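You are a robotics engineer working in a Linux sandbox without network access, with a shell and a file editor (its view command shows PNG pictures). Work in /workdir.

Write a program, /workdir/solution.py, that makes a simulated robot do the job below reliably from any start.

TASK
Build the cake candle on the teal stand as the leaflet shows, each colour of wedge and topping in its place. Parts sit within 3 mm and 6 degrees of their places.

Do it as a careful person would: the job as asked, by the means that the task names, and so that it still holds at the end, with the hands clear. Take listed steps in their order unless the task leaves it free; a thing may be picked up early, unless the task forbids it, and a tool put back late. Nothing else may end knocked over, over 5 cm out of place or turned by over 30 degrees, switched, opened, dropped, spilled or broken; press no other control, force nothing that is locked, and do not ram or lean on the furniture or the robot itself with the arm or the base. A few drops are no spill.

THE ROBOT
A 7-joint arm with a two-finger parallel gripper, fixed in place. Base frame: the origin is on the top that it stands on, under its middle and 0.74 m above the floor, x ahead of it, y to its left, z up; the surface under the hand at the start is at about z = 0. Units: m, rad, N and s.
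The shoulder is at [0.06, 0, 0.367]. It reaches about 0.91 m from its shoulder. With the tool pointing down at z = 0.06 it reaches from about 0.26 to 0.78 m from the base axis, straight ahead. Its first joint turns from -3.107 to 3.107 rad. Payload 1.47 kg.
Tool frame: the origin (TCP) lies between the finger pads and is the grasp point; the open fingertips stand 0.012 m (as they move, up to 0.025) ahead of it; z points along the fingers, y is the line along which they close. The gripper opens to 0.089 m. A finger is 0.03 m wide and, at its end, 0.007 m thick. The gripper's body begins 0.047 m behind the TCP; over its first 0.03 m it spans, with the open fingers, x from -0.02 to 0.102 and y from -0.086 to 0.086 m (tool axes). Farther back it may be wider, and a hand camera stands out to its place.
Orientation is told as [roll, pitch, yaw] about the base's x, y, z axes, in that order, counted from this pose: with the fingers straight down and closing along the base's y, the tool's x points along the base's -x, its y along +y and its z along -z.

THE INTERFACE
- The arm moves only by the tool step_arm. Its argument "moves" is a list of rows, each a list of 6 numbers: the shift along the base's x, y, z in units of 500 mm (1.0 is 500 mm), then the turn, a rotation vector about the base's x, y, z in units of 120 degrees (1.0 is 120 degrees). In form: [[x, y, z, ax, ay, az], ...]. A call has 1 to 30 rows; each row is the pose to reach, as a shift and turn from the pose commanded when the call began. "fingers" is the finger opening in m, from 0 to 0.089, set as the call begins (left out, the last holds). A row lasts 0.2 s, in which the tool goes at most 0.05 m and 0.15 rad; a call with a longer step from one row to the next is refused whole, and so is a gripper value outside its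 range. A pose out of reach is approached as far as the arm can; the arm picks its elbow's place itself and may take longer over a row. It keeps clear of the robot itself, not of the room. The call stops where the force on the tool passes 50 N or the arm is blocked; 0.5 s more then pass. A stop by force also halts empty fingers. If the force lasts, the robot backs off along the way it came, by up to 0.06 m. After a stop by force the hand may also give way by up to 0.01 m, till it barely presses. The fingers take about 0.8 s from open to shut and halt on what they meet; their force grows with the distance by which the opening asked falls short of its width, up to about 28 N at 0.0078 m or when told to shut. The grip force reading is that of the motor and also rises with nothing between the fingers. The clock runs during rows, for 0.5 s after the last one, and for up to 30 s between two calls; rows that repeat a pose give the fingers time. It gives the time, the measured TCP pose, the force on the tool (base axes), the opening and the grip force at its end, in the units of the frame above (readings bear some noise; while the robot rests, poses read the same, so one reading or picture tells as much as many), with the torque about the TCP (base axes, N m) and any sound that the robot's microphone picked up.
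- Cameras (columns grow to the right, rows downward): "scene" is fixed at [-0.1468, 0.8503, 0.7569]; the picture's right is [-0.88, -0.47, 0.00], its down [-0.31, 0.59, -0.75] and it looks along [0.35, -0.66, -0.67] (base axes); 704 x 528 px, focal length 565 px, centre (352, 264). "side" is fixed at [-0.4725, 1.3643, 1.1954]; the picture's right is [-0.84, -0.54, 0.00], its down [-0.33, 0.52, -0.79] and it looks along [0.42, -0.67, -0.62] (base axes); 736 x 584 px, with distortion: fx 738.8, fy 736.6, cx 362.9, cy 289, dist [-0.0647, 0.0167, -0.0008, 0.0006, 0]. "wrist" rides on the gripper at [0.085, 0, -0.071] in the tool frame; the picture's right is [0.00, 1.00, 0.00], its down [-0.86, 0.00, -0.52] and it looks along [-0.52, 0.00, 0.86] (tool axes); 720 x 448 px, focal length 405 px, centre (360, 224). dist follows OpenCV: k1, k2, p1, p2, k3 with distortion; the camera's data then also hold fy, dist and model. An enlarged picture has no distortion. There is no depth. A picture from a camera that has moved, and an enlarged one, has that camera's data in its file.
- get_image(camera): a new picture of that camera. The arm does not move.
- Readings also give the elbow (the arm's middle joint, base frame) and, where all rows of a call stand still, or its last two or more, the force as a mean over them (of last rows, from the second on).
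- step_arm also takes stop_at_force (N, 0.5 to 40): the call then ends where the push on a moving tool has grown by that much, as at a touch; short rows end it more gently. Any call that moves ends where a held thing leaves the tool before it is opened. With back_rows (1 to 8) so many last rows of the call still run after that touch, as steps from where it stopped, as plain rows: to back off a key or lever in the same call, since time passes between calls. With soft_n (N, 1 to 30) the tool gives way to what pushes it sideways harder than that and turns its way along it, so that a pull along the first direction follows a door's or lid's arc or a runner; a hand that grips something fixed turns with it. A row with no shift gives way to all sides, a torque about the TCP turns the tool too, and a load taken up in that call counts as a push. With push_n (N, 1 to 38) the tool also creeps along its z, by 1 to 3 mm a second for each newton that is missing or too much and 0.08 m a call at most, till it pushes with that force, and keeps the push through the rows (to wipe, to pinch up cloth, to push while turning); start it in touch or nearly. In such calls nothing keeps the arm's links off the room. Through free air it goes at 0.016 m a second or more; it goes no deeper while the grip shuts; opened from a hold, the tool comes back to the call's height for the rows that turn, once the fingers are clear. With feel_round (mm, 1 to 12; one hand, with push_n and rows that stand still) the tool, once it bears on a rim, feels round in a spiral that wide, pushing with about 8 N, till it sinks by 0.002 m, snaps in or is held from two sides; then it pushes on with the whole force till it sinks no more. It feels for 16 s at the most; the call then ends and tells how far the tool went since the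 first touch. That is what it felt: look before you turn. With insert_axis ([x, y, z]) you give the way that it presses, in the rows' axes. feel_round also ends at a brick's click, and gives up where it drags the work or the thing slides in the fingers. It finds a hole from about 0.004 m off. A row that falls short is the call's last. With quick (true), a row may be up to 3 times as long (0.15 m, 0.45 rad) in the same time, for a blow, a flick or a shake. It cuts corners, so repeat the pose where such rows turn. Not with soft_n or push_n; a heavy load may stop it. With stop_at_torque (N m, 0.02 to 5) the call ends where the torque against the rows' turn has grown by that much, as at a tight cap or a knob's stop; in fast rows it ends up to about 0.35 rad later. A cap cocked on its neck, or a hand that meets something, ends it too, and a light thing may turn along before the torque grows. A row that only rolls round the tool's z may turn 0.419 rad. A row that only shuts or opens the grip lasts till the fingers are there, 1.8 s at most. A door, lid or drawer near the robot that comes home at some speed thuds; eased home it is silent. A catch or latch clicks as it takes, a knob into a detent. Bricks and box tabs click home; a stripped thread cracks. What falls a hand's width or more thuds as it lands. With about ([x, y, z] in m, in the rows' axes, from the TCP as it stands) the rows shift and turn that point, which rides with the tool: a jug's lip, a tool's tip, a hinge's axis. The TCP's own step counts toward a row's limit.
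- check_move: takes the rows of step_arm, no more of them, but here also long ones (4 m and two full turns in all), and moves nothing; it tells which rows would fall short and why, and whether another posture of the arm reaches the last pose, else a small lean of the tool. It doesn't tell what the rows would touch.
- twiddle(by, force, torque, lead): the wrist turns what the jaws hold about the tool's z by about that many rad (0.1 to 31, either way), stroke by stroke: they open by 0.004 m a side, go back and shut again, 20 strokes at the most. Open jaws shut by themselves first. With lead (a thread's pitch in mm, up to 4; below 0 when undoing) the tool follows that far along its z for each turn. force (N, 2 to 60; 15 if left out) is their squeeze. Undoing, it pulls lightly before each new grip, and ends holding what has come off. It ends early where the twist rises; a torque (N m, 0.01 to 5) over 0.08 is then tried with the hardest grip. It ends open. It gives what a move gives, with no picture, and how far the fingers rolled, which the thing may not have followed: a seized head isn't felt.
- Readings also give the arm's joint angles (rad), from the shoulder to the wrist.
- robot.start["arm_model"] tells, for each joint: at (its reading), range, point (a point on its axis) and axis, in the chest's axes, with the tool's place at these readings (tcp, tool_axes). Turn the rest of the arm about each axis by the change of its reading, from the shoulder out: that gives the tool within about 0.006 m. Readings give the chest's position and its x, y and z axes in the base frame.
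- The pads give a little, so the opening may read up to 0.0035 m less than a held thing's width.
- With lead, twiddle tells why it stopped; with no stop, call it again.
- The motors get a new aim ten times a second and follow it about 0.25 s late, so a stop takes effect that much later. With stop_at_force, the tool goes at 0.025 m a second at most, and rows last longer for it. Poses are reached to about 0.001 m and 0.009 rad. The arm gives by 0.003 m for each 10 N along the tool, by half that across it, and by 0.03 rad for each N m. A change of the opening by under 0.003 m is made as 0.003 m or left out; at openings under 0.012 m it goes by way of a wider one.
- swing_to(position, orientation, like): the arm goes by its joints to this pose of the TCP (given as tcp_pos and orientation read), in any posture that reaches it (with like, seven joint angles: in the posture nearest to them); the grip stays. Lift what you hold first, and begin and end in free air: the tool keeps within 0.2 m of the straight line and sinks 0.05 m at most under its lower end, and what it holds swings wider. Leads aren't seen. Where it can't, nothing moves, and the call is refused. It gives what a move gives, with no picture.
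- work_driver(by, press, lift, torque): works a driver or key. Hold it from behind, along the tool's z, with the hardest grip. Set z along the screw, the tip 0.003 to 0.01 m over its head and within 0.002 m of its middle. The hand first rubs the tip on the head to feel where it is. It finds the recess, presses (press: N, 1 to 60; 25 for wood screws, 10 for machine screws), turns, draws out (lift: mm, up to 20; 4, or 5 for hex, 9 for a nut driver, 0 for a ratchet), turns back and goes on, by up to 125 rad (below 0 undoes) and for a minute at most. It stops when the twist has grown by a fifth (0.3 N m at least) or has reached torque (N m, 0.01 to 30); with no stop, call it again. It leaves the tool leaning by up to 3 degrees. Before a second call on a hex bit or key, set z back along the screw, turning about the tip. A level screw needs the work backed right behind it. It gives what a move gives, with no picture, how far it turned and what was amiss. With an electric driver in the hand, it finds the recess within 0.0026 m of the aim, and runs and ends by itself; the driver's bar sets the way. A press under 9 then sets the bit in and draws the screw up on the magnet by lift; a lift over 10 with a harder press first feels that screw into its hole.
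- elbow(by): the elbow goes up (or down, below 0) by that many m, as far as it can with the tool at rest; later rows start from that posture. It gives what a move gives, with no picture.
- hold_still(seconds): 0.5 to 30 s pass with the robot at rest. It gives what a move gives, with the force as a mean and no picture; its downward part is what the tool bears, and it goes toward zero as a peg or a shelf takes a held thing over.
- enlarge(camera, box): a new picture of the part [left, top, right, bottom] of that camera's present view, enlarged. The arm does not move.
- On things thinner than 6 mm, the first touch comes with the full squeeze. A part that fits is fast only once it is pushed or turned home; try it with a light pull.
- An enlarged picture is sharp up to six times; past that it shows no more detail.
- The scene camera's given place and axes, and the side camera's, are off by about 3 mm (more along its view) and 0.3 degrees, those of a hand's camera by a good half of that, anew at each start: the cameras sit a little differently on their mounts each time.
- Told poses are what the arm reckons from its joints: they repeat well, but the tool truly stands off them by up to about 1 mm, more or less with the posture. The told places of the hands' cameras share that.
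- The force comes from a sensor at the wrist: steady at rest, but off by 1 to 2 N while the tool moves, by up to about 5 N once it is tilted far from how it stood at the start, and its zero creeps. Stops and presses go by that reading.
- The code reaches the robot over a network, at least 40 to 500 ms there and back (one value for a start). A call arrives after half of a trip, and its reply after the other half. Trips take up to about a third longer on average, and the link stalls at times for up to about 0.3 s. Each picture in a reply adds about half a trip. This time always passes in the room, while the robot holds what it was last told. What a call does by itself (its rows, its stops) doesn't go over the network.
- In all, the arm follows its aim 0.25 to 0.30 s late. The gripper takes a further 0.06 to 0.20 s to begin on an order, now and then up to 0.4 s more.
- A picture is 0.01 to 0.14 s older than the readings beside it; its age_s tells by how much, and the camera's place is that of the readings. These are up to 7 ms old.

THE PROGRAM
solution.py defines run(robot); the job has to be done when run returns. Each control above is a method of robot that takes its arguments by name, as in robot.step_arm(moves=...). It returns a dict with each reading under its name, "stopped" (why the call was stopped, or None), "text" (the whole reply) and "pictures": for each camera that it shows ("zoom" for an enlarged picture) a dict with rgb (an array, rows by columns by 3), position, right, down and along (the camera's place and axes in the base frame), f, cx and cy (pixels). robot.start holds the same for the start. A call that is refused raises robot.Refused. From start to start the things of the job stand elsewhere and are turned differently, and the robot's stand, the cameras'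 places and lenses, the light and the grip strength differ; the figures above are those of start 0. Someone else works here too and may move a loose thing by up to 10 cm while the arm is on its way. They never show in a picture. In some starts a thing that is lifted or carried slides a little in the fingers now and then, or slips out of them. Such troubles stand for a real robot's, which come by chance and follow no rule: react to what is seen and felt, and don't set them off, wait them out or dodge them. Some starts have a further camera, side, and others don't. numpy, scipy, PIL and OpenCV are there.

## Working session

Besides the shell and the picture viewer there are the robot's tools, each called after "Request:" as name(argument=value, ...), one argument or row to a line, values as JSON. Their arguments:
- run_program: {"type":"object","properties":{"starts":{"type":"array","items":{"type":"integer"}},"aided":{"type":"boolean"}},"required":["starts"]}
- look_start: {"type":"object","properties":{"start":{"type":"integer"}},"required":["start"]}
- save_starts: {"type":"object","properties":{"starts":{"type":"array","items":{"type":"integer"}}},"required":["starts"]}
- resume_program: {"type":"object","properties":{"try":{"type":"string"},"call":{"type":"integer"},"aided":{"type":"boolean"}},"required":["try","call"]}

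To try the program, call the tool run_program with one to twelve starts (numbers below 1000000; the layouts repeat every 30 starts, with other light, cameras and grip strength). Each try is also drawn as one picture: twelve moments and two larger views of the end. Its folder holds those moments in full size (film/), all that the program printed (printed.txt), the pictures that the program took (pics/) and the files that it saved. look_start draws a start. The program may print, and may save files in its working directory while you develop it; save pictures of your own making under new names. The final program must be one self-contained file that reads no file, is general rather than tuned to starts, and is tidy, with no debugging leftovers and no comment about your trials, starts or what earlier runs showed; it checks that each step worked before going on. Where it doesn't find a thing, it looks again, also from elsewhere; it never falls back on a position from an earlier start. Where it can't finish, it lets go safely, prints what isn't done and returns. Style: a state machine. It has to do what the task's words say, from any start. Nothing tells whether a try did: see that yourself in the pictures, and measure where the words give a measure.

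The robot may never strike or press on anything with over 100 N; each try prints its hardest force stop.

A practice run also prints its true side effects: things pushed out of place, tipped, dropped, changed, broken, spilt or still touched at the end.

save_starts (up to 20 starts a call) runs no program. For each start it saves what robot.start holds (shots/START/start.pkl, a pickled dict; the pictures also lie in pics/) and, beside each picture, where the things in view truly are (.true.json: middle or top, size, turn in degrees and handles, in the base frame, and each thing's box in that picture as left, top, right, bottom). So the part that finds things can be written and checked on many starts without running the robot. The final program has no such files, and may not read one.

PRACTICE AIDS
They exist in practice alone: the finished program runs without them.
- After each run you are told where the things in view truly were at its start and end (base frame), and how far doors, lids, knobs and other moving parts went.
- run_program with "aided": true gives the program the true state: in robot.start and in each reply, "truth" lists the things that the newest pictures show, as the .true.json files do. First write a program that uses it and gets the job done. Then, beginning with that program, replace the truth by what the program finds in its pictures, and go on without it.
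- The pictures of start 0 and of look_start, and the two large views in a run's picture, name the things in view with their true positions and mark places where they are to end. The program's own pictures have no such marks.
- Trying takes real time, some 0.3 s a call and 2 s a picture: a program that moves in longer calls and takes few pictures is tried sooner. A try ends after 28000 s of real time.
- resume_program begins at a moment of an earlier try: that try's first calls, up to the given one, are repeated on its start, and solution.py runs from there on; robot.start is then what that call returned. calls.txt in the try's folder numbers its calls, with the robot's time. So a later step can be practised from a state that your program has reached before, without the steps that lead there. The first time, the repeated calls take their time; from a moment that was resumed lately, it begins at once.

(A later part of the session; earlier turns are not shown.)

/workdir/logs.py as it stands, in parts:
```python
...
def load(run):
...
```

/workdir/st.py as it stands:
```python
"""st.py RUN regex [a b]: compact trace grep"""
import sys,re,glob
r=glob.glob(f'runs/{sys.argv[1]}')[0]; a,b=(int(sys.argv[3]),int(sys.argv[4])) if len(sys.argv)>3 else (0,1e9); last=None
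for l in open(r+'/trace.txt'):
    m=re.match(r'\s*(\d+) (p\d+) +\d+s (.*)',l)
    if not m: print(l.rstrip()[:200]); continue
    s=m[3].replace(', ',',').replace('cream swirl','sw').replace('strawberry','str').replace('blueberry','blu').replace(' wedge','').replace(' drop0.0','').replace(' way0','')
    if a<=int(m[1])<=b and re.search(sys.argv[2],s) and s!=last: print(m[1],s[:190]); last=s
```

```bash
cd /workdir; python3 score.py 017; for s in 82 83 86 88 102 92; do echo == $s; python3 st.py 017_start$s 'DROP|SLIP|found|plan|TOUCH|STOP|divert' 30 2000 | cut -c1-175 | awk '/DROP|SLIP/{c=7} c>0{print;c--}' | grep -v "SLIP\|STOPPED" | grep -v "plan.* t0 y.*None$" | head -24; done
```

```text
017_start102 L12 BAD flower 1.0mm 180deg (worst 2.0mm 0deg) | align1 inspe18 searc5 appro23 grip21 carry20 relea15 stop0 ref1  991s 210s
017_start82 L22 BAD flower 1588.4mm 90deg (worst 2.2mm 1deg) | align1 inspe38 searc42 appro35 grip33 carry40 relea27 stop2 ref5  1994s 355s
017_start83 L23 BAD flower 185.8mm 90deg (worst 1.8mm 1deg) | align1 inspe50 searc43 appro50 grip46 carry45 relea39 stop1 ref0  2327s 612s
017_start86 L26 OK (worst 2.3mm 1deg) | align1 inspe18 searc6 appro24 grip22 carry23 relea17 stop0 ref2  995s 204s
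017_start88 L28 BAD strawberry 165.2mm 0deg; swirl 231.8mm 0deg; blueberry 214.0mm 0deg; strawberry 124.8mm 0deg; swirl 134.8mm 0deg; blueberry 279.4mm 0deg; centre candle 325.5mm 90deg; flower 427.2mm 8deg (worst 1.3mm 1deg) | align1 inspe15 searc42 appro16 grip14 carry24 relea10 stop1 ref1  1094s 269s
017_start92 L2 BAD flower 1.0mm 180deg (worst 2.0mm 2deg) | align1 inspe78 searc24 appro65 grip63 carry63 relea58 stop0 ref3  3133s 812s
== 82
76 DROP 0.55 36.12
81 found <brown [276,302,21] t90 y103 ERR [0.9,-0.5,-0.1] t90 dy0.1>
81 found <str [271,249,13] t122 y-89 ERR [-0.3,-0.2,1.0] t122>
88 plan <brown [276,303,21] t90 y103 ERR [1.4,-0.3,-0.1] t90 dy0.1> 2 None <cost11.5 w40 op47 place50 goal [5,389,24] t90>
107 plan <brown [1,412,24] t90 y104 ERR [-2.3,-0.2,0.0] t90 dy-171.2> 2 None <cost5.9 w66 op82 place45 goal [0,408,0] t0>
113 plan <brown [3,412,24] t90 y103 ERR [-0.4,0.2,0.0] t90 dy-171.2> 2 None <cost6.0 w66 op82 place45 goal [0,408,0] t0>
122 REFUSED swing_to it found no way there; nothing moved
185 DROP 0.53 50.61
191 found <pink [462,338,48] t156 y-108 ERR [4.3,5.3,16.8] t25 dy-116.8>
197 plan <pink [457,333,32] t26 y1 ERR [-0.5,-0.3,0.9] t25 dy0.2> 6 None <cost8.3 w66 op82 place25 goal [84,540,0] t0>
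262 found <brown [-10,394,23] t0 y-8 ERR [-0.5,-0.4,-0.5] t0 dy-0.0>
296 DROP candle 0.47 31.19
301 found <candle [199,570,45] t0 y64 ERR [-1.7,-0.3,-0.0] t0>
327 plan <str [270,249,13] t122 y-91 ERR [-0.7,0.1,1.0] t122> 1 None <cost10.8 w23 op30 place22 goal [410,238,22] t68>
336 REFUSED swing_to it found no way there; nothing moved
351 plan <str [409,256,29] t74 y90 ERR [-1.2,0.3,1.1] t74> 1 <cost5.7 w23 op39 place74 goal [217,429,61] t0> None
360 REFUSED swing_to it found no way there; nothing moved
431 DROP topping 0.80 28.18
436 found <str [365,416,13] t122 y115 ERR [-1.6,0.5,1.0] t122>
442 plan <str [366,416,13] t122 y115 ERR [-0.9,0.2,1.0] t122> 7 None <cost5.4 w23 op30 way5 place5 goal [91,544,22] t122>
464 plan <str [105,551,13] t122 y24 ERR [-0.5,-0.2,1.0] t122> 7 None <cost9.8 w23 op39 place44 goal [402,370,22] t68>
487 plan <str [409,353,29] t67 y-68 ERR [-1.1,-0.5,1.0] t72> 7 <cost5.5 w23 op39 place67 goal [321,430,61] t0> None
496 REFUSED swing_to it found no way there; nothing moved
810 DROP flower 0.44 33.80
== 83
54 DROP 0.31 19.62
59 found <brown [606,184,24] t90 y52 ERR [1.6,-3.2,0.0] t90 dy89.9>
65 plan <brown [604,185,24] t90 y52 ERR [0.2,-1.6,0.0] t90 dy89.9> 2 None <cost1.3 w66 op82 place0 goal [468,356,24] t90>
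84 plan <brown [484,376,24] t91 y52 ERR [1.8,-2.5,-0.0] t90 dy-9.3> 2 None <cost3.2 w66 op82 place1 goal [500,369,24] t90>
103 plan <brown [475,375,24] t90 y172 ERR [1.4,-0.9,0.1] t90 dy-3.3> 2 None <cost3.1 w66 op82 place0 goal [460,375,24] t90>
251 DROP 0.41 33.22
256 found <yellow [410,51,24] t3 y-87 ERR [0.1,-1.1,0.3] t0 dy-0.7>
279 plan <brown [526,318,24] t90 y105 ERR [1.5,-1.1,-0.5] t90 dy-3.2> 8 None <cost3.5 w40 op56 place19 goal [535,317,24] t90>
299 plan <brown [513,306,24] t90 y-158 ERR [1.3,-2.6,0.0] t90 dy83.4> 8 None <cost2.0 w66 op82 place0 goal [500,324,24] t90>
318 plan <brown [519,309,24] t90 y-37 ERR [1.6,-2.1,-0.3] t90 dy-5.6> 8 None <cost3.5 w40 op56 place19 goal [498,304,24] t90>
337 plan <brown [522,309,24] t90 y17 ERR [0.4,-0.9,0.0] t90 dy-55.7> 8 None <cost2.0 w66 op82 place0 goal [501,326,24] t90>
598 found <brown [521,315,24] t90 y71 ERR [0.5,-1.7,0.0] t90 dy-90.5>
605 plan <brown [521,315,24] t90 y72 ERR [1.4,-2.2,0.0] t90 dy-90.5> 8 None <cost1.0 w66 op82 place0 goal [522,331,24] t90>
624 plan <brown [513,308,24] t90 y-108 ERR [1.8,-2.5,0.0] t90 dy6.3> 8 None <cost3.0 w66 op82 place0 goal [502,327,24] t90>
644 plan <brown [516,309,24] t90 y-47 ERR [0.3,-1.8,-0.1] t90 dy2.6> 8 None <cost3.5 w40 op56 place19 goal [501,298,24] t90>
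665 plan <brown [523,311,24] t90 y34 ERR [1.1,-2.3,0.0] t90 dy-89.8> 8 None <cost2.0 w66 op82 place0 goal [534,303,24] t90>
684 plan <brown [512,316,24] t90 y154 ERR [0.6,-2.6,0.2] t90 dy7.7> 8 None <cost12.8 w66 op82 place30 goal [516,312,0] t0>
729 DROP candle 0.17 24.29
734 found <candle [417,233,45] t0 y29 ERR [0.2,-0.4,-0.0] t0>
882 DROP topping 0.43 49.93
888 found <blu [545,-2,10] t82 y108 ERR [1.5,-3.3,-3.4] t135>
905 plan <blu [543,0,13] t127 y106 ERR [-0.1,-1.5,-0.2] t135> 11 None <cost13.2 w20 op36 place45 goal [487,329,8] t82>
925 plan <blu [489,316,10] t82 y-78 ERR [1.0,-2.2,0.6] t82> 11 <cost6.4 w20 op36 place82 goal [509,163,61] t0> None
956 DROP flower 0.66 59.41
== 86
79 DROP 0.46 65.75
84 found <yellow [248,379,23] t0 y-92 ERR [0.1,0.6,-0.5] t0 dy-0.2>
132 DROP 0.20 61.73
138 found <brown [169,604,26] t7 y-17 ERR [-3.0,0.4,2.0] t0 dy-0.7>
144 plan <brown [171,604,24] t1 y-16 ERR [-0.9,-0.2,0.0] t0 dy0.3> 8 <cost1.0 w48 op64 place0 goal [291,520,30] t0> None
164 plan <yellow [249,378,24] t0 y-92 ERR [0.6,-0.4,-0.5] t0 dy-0.3> 10 None <cost1.0 w66 op82 way5 place5 goal [84,564,0] t0>
191 REFUSED swing_to it found no way there; nothing moved
219 DROP candle 0.36 23.43
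224 found <candle [225,630,21] t90 y-178 ERR [-23.0,-0.0,0.0] t90>
237 plan <candle [249,632,21] t90 y2 ERR [1.2,1.7,0.0] t90> 12 None <cost4.4 w42 op58 place70 goal [36,504,0] t0>
246 REFUSED swing_to it found no way there; nothing moved
401 DROP topping 0.75 50.42
409 found <blu [424,447,10] t82 y150 ERR [0.5,1.2,0.6] t82>
413 plan <blu [422,446,10] t82 y151 ERR [-0.8,0.0,0.6] t82> 11 None <cost2.2 w28 op44 place0 goal [63,459,8] t82>
435 plan <blu [70,449,10] t82 y-60 ERR [-0.8,0.4,0.6] t82> 11 <cost6.4 w20 op36 place82 goal [243,525,62] t0> None
465 DROP flower 0.86 43.29
470 found <flower [341,354,7] t0 y41 ERR [-0.8,0.2,-0.5] t0 dy-0.4>
== 88
58 DROP 0.17 22.64
63 found <brown [154,441,24] t0 y84 ERR [0.4,-1.7,-0.5] t0 dy-0.6>
80 plan <yellow [243,725,24] t0 y92 ERR [0.1,-0.4,-0.5] t0 dy-0.6> 4 None <cost0.9 w58 op74 place10 goal [60,564,0] t0>
125 DROP 0.24 55.57
130 found <pink [321,154,23] t0 y40 ERR [-1.2,0.3,-0.5] t0 dy-0.2>
170 found <brown [158,435,24] t0 y86 ERR [1.6,-0.4,-0.5] t0 dy-0.8>
239 DROP candle 0.76 19.51
244 found <candle [270,426,81] t114 y98 ERR [-2.1,18.9,-11.2] t66>
248 plan <candle [273,426,82] t114 y98 ERR [0.6,19.3,-10.3] t66> 12 None <cost10.6 w42 op58 place69 goal [24,516,0] t0>
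259 REFUSED swing_to it found no way there; nothing moved
273 divert [0.05,0.59,0.0]
283 divert [0.47,-0.06,0.0]
297 divert False
== 102
37 DROP 0.57 41.07
43 found <pink [543,279,24] t0 y-12 ERR [0.1,0.9,-0.5] t0 dy-0.0>
107 DROP 0.81 38.11
112 found <pink [485,207,56] t10 y-21 ERR [0.4,-0.7,-2.7] t10 dy-0.5>
115 plan <pink [485,209,59] t10 y-20 ERR [-0.5,1.4,0.4] t10 dy0.0> 6 <cost1.2 w48 op64 place0 goal [492,189,30] t0> None
144 found <brown [488,350,21] t1 y147 ERR [-0.1,-0.4,-2.7] t0 dy-0.4>
144 plan <brown [488,350,21] t1 y147 ERR [-0.1,-0.4,-2.7] t0 dy-0.4> 8 <cost0.9 w48 op64 place1 goal [503,233,30] t0> None
193 DROP candle 0.36 31.39
199 found <candle [552,340,45] t0 y-73 ERR [0.6,0.8,0.0] t0>
348 DROP topping 0.88 48.51
353 found <blu [458,256,84] t0 y1 ERR [3.6,-3.8,5.2] t82>
356 plan <blu [454,261,80] t83 y-25 ERR [0.3,0.7,0.6] t82> 11 None <cost9.5 w20 op27 place20 goal [273,314,8] t82>
362 plan <blu [455,260,80] t81 y-25 ERR [0.7,-0.0,1.0] t82> 11 None <cost9.2 w20 op27 place27 goal [452,436,8] t82>
383 plan <blu [446,423,10] t82 y-114 ERR [0.1,0.2,0.5] t82> 11 <cost7.0 w20 op36 place82 goal [473,270,61] t0> None
412 DROP flower 0.59 61.54
417 found <flower [359,252,7] t0 y3 ERR [1.1,1.0,-0.5] t180 dy-0.1>
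== 92
34 DROP 0.52 37.73
39 found <pink [131,595,21] t169 y-90 ERR [-2.5,1.0,-0.4] t169 dy-0.5>
45 plan <pink [133,596,22] t169 y-94 ERR [-0.9,1.7,0.8] t169 dy-0.1> 0 None <cost14.4 w66 op82 place81 goal [5,490,24] t90>
56 REFUSED swing_to it found no way there; nothing moved
106 plan <yellow [204,762,24] t0 y55 ERR [-3.3,-0.3,-0.5] t0 dy0.8> 4 None <cost1.2 w58 op74 place15 goal [24,552,0] t0>
216 DROP 0.80 37.30
221 found <brown [278,527,48] t86 y108 ERR [-4.9,6.1,-9.6] t89 dy7.9>
228 plan <brown [281,522,59] t90 y108 ERR [-2.3,0.7,0.7] t89 dy2.1> 8 None <cost13.1 w40 op56 place24 goal [37,567,24] t90>
248 plan <brown [24,547,24] t90 y-132 ERR [-0.4,-0.2,0.0] t90 dy69.6> 8 None <cost2.1 w66 op82 place0 goal [4,556,24] t90>
268 plan <brown [30,553,24] t90 y-11 ERR [-1.6,1.0,-0.5] t90 dy-2.0> 8 None <cost3.6 w40 op56 place19 goal [28,572,24] t90>
309 plan <brown [25,547,24] t90 y-95 ERR [-2.8,0.6,0.0] t90 dy100.5> 8 None <cost2.0 w66 op82 place0 goal [90,536,24] t90>
1062 DROP candle 0.84 33.44
1070 found <candle [364,588,21] t90 y51 ERR [-1.9,1.3,0.0] t90>
1080 found <candle [350,572,21] t90 y-129 ERR [-16.5,-15.0,0.0] t90>
1095 plan <candle [365,589,21] t90 y50 ERR [-1.4,2.4,0.4] t90> 12 None <cost0.4 w42 op58 place0 goal [50,502,21] t90>
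1124 plan <candle [77,538,21] t90 y51 ERR [-1.8,-0.3,0.0] t90> 12 None <cost4.5 w42 op58 place58 goal [12,480,0] t0>
1254 DROP topping 0.40 26.99
1259 found <str [464,311,18] t0 y-0 ERR [-0.5,1.0,5.5] t122>
1266 plan <str [463,311,13] t122 y8 ERR [-1.8,1.3,1.0] t122> 7 None <cost14.8 w23 op39 place74 goal [418,292,21] t68>
1278 REFUSED swing_to it found no way there; nothing moved
1299 plan <str [408,307,29] t72 y131 ERR [-0.6,0.9,1.1] t73> 7 <cost5.7 w23 op39 place72 goal [320,480,61] t0> None
1377 DROP flower 0.39 26.42
1382 found <flower [494,244,7] t0 y-2 ERR [-0.6,2.1,-0.5] t180 dy0.5>
```

```bash
cd /workdir && python3 st.py 017_start82 'STOP' | cut -c1-260; n=$(python3 st.py 017_start82 'STOPPED.*(force|N)' | head -1 | awk '{print $1}'); python3 st.py 017_start82 '.' $((n-14)) $((n+12)) | grep -v merit | cut -c1-190; echo; python3 st.py 017_start88 'plan|held|short|divert|found|room|no route|grip|gone' 246 520 | cut -c1-170 | head -50
```

```text
259 STOPPED swing_to the held thing left the tool; the commanded pose is now the measured one
504 STOPPED swing_to the force on the tool passed its limit at 50 N (the readings are from after the stop); the commanded pose is now the measured one
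490 relocate 3 0.90 0.93 0.27 <str [409,354,30] t71 y-70 ERR [-0.7,0.1,1.6] t72>
490 near True room 4.70
490 -- GRIP
494 grip 23.30 22.90 [-0.09,0.18,0.69]
495 -- CARRY
496 REFUSED swing_to it found no way there; nothing moved
504 STOPPED swing_to the force on the tool passed its limit at 50 N (the readings are from after the stop); the commanded pose is now the measured one
505 -- DIVERT
505 divert [0.04,0.55,0.0]
505 -- CARRY
510 held 0.37 <str [34,551,63] t0 y-165 ERR [-2.2,0.1,-6.4] t33> [1.64,0.03,2.5] 0.19
510 room 14.29
510 -- SET_DOWN
513 short -0.99 [0.38,0.41,-0.99]
513 -- RELEASE
515 -- CHECK
516 relocate 1 0.69 0.69 0.07 <str [50,562,13] t122 y-144 ERR [0.5,0.7,2.0] t88>
516 -- CHOOSE
516 -- INSPECT

248 plan <candle [273,426,82] t114 y98 ERR [0.6,19.3,-10.3] t66> 12 None <cost10.6 w42 op58 place69 goal [24,516,0] t0>
253 near True room 0.65
257 grip 41.30 42.00 [-0.22,0.69,0.22]
259 REFUSED swing_to it found no way there; nothing moved
265 held 0.92 <candle [26,517,108] t0 y157 ERR [2.4,-0.4,23.6] t180> [1.47,-0.09,-2.75] 0.32
265 room 6.44
267 short 24.01 [0.27,0.61,24.01]
270 held 0.90 <candle [25,517,105] t0 y157 ERR [3.7,-0.5,24.2] t179> [-0.23,-0.19,-0.18] 0.15
270 room 7.03
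272 short 23.86 [0.18,0.37,23.86]
273 divert [0.05,0.59,0.0]
275 held 0.93 <candle [48,589,105] t0 y157 ERR [3.0,-0.3,24.5] t179> [0.41,0.22,-0.05] 0.26
275 room 13.58
277 short 24.22 [0.3,0.39,24.22]
280 held 0.93 <candle [48,588,105] t0 y157 ERR [3.3,0.2,23.9] t180> [-0.41,0.08,-0.15] 0.06
280 room 14.02
282 short 23.78 [-0.2,0.13,23.78]
283 divert [0.47,-0.06,0.0]
289 held 0.88 <candle [468,-59,106] t0 y67 ERR [-0.3,-2.3,24.4] t179> [0.65,0.01,0.37] 0.20
289 room 7.46
291 short 24.60 [-0.35,-0.1,24.6]
294 held 0.89 <candle [468,-59,105] t0 y67 ERR [0.0,-2.5,24.4] t180> [0.16,-0.01,0.2] 0.02
294 room 7.30
296 short 24.67 [-0.48,0.13,24.67]
297 divert False
305 found <candle [480,-108,21] t90 y98 ERR [-1.4,1.3,0.0] t90>
317 plan <candle [480,-108,21] t90 y97 ERR [-1.0,1.2,0.0] t90> 12 None <cost4.3 w42 op58 place58 goal [96,528,0] t0>
320 near False room 9.11
320 plan <candle [483,-132,21] t90 y-83 ERR [1.7,-23.2,0.0] t90> 12 None <cost4.3 w42 op58 place58 goal [96,528,0] t0>
324 near True room 9.11
328 grip 41.30 42.00 [-0.31,0.5,-0.42]
334 held 0.89 <candle [96,528,107] t1 y-173 ERR [1.4,-0.1,23.6] t180> [1.18,-0.11,-0.27] 0.53
334 room 7.29
336 short 23.12 [-0.25,-0.09,23.12]
339 held 0.91 <candle [97,528,106] t0 y-173 ERR [1.7,-0.6,23.7] t179> [0.72,0.09,-0.27] 0.30
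339 room 7.15
341 short 23.81 [0.1,0.16,23.81]
342 divert [0.02,0.52,0.0]
344 held 0.85 <candle [25,515,105] t1 y-143 ERR [1.6,-0.6,24.0] t179> [0.35,-0.07,-0.26] 0.39
344 room 15.00
346 short 24.37 [0.13,0.02,24.37]
349 held 0.86 <candle [24,516,105] t0 y-143 ERR [0.9,0.0,24.5] t179> [0.02,-0.06,-0.23] 0.05
349 room 15.00
351 short 24.62 [0.21,0.24,24.62]
352 divert [0.02,0.52,0.0]
355 held 0.89 <candle [24,516,105] t1 y157 ERR [0.8,-1.2,24.4] t179> [0.14,0.11,-0.44] 0.93
355 room 6.19
357 short 24.95 [-0.01,-0.13,24.95]
360 held 0.89 <candle [24,516,105] t0 y157 ERR [1.9,-1.1,24.8] t180> [-0.0,0.11,-0.04] 0.24
360 room 6.95
```

```bash
cd /workdir && python3 - <<'E'
import pickle,numpy as np
L=pickle.load(open('runs/017_start82/log.pkl','rb'))
for n in range(494,510):
    name,kw,r=L[n]
    if isinstance(r,str): print(n,name,'REFUSED',np.round(kw['position'],3),np.round(kw['like'],2)); continue
    if 'tcp_pos' not in r: continue
    print(n,name,len(kw.get('moves',[])),np.round(kw.get('position',[]),3),np.round(kw.get('like',[]),2),'->',r['tcp_pos'],np.round(r['orientation'],2),np.round(r['joint angles'],2),r['wrist_force'],r['stopped'] and r['stopped'][:40])
E
grep -c REFUSED runs/01[67]*/trace.txt | tr '\n' ' '
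```

```text
494 step_arm 3 [] [] -> [0.4131, 0.3431, 0.0491] [-0.01 -0.07  1.92] [0.71 0.59 0.05 2.16 0.11 0.35 1.87] [-0.2, -0.6, 0.1] None
495 step_arm 4 [] [] -> [0.4132, 0.3428, 0.1141] [-0.01 -0.07  1.92] [0.72 0.42 0.04 2.19 0.1  0.5  1.88] [-0.3, -0.2, -0.2] None
496 swing_to REFUSED [0.331 0.42  0.191] [ 0.52  0.56  0.06  1.99  1.15  1.32 -2.54]
497 step_arm 20 [] [] -> [0.398, 0.3336, 0.1062] [ 0.04 -0.17  2.41] [0.54 0.45 0.19 2.16 0.14 0.61 1.32] [-0.5, -0.1, 0.1] None
498 step_arm 20 [] [] -> [0.3791, 0.3324, 0.1038] [-0.06 -0.32  2.92] [0.35 0.48 0.35 2.14 0.19 0.7  0.75] [-0.9, -0.3, -0.4] None
499 step_arm 20 [] [] -> [0.3599, 0.3406, 0.1076] [-0.34 -0.35 -2.8 ] [0.17 0.55 0.53 2.12 0.24 0.77 0.18] [-1.2, -0.1, 0.1] None
500 step_arm 20 [] [] -> [0.3439, 0.3542, 0.1187] [-0.64 -0.14 -2.3 ] [-0.04  0.64  0.73  2.11  0.25  0.81 -0.36] [-1.7, 0.2, -0.3] None
501 step_arm 20 [] [] -> [0.3321, 0.3756, 0.1365] [-0.78  0.28 -1.92] [-0.23  0.78  0.92  2.1   0.24  0.82 -0.91] [-1.6, 0.4, -0.1] None
502 step_arm 20 [] [] -> [0.3282, 0.3986, 0.1617] [-0.7   0.79 -1.58] [-0.38  0.98  1.08  2.09  0.17  0.81 -1.41] [-2.2, 0.8, -0.1] None
503 step_arm 19 [] [] -> [0.3312, 0.4199, 0.191] [-0.    1.16 -0.79] [-0.49  1.2   1.21  2.08  0.07  0.78 -1.86] [-2.2, 0.9, 0.1] None
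504 swing_to 0 [0.331 0.42  0.141] [ 0.51  0.69  0.08  1.95  1.16  1.28 -2.62] -> [0.2336, 0.3956, 0.1135] [ 0.04  1.2  -0.57] [-0.12  0.91  0.81  2.18  0.64  0.87 -2.49] [-3.2, -0.6, 2.2] the force on the tool passed its limit a
505 swing_to 0 [0.331 0.42  0.191] [-0.49  1.2   1.21  2.08  0.07  0.78 -1.86] -> [0.3303, 0.4203, 0.1905] [ 0.01  1.17 -0.78] [-0.49  1.21  1.21  2.08  0.06  0.78 -1.86] [-2.1, 1.3, -0.2] None
506 swing_to 0 [0.415 0.235 0.113] [-0.49  0.77  0.85  2.07  0.04  0.95 -1.86] -> [0.4151, 0.2361, 0.1139] [-0.29  0.68 -1.1 ] [-0.49  0.78  0.85  2.07  0.04  0.96 -1.85] [-2.0, 0.1, -0.2] None
507 swing_to 0 [0.336 0.359 0.161] [ 0.34  0.56  0.44  1.87  0.18  1.21 -2.16] -> [0.3361, 0.3583, 0.1613] [-0.22  0.56 -0.37] [ 0.32  0.57  0.47  1.87  0.16  1.21 -2.15] [-0.8, 0.0, 0.1] None
508 swing_to 0 [0.16  0.483 0.302] [ 1.18  0.35  0.04  1.66  0.31  1.47 -2.46] -> [0.1602, 0.4821, 0.3014] [0.02 0.46 0.46] [ 1.18  0.34  0.03  1.67  0.32  1.46 -2.46] [-0.3, 0.3, 0.0] None
509 swing_to 0 [0.05  0.556 0.08 ] [ 1.18  1.25  0.1   1.08  0.79  1.64 -2.46] -> [0.0508, 0.5556, 0.0794] [-0.    1.17  0.26] [ 1.15  1.25  0.14  1.08  0.75  1.63 -2.45] [-0.5, 1.1, 0.7] None
runs/016_start168/trace.txt:1 runs/016_start45/trace.txt:0 runs/016_start47/trace.txt:0 runs/016_start50/trace.txt:0 runs/016_start51/trace.txt:1 runs/016_start52/trace.txt:0 runs/016_start53/trace.txt:0 runs/016_start55/trace.txt:0 runs/016_start56/trace.txt:0 runs/016_start57/trace.txt:3 runs/016_start58/trace.txt:0 runs/016_start59/trace.txt:0 runs/017_start102/trace.txt:1 runs/017_start82/trace.txt:5 runs/017_start83/trace.txt:0 runs/017_start86/trace.txt:2 runs/017_start88/trace.txt:1 runs/017_start92/trace.txt:3 
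```

```bash
cd /workdir; ls; wc -l src/*.py; cat build.sh; cat ed.py
```

```text
__pycache__
base0.py
bias.py
build.sh
cakefv.py
colstat.py
colstat2.py
data.py
dev.py
diffstat.py
ed.py
endstat.py
exp1.py
exp2.py
exp3.py
findtest.py
fingercal.py
geo.py
handview.py
heldfit.py
heldfv.py
heldstat.py
heldview.py
lab.py
layouts.py
leaf.py
lib.py
logs.py
look1.py
lying.py
mkexp.py
mont.py
ov.py
pics
plan.py
plantest.py
plotlay.py
racktest.py
rd.py
replay.py
rim.py
runs
score.py
shots
solution.py
src
st.py
start0
stripes.py
t18.py
t18b.py
tmp
topeps.py
topeval.py
topeval2.py
topexp.py
toplab.py
tops.py
topview.py
tr.py
truth.py
v2.py
    26 src/dev_drop.py
    52 src/dev_wrap.py
   420 src/m1_shapes.py
   163 src/m2_arm.py
   338 src/m3_view.py
   380 src/m4_find.py
   380 src/m5_plan.py
   403 src/m6_scene.py
   451 src/m7_job.py
  2613 total
#!/bin/bash
# build.sh: lib.py + dev solution.py ; build.sh final: clean solution.py ; build.sh drop: dev + drop practice
cd /workdir; cat src/m[0-9]*.py src/dev_wrap.py > lib.py
if [ "$1" = final ]; then cat src/m[0-9]*.py | grep -v '#D$' > solution.py; elif [ "$1" = drop ]; then cat lib.py src/dev_drop.py > solution.py; else cp lib.py solution.py; fi
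python3 -m py_compile solution.py
def sub(p,*pairs):
    p='/workdir/src/'+p; s=open(p).read()
    for a,b in zip(pairs[::2],pairs[1::2]):
        assert a in s,(p,a[:80]); s=s.replace(a,b)
    open(p,'w').write(s)
def cut(p,start,end,new):
    p='/workdir/src/'+p; s=open(p).read(); a=s.index(start); b=s.index(end,a) if end else len(s)
    open(p,'w').write(s[:a]+new+s[b:])
```

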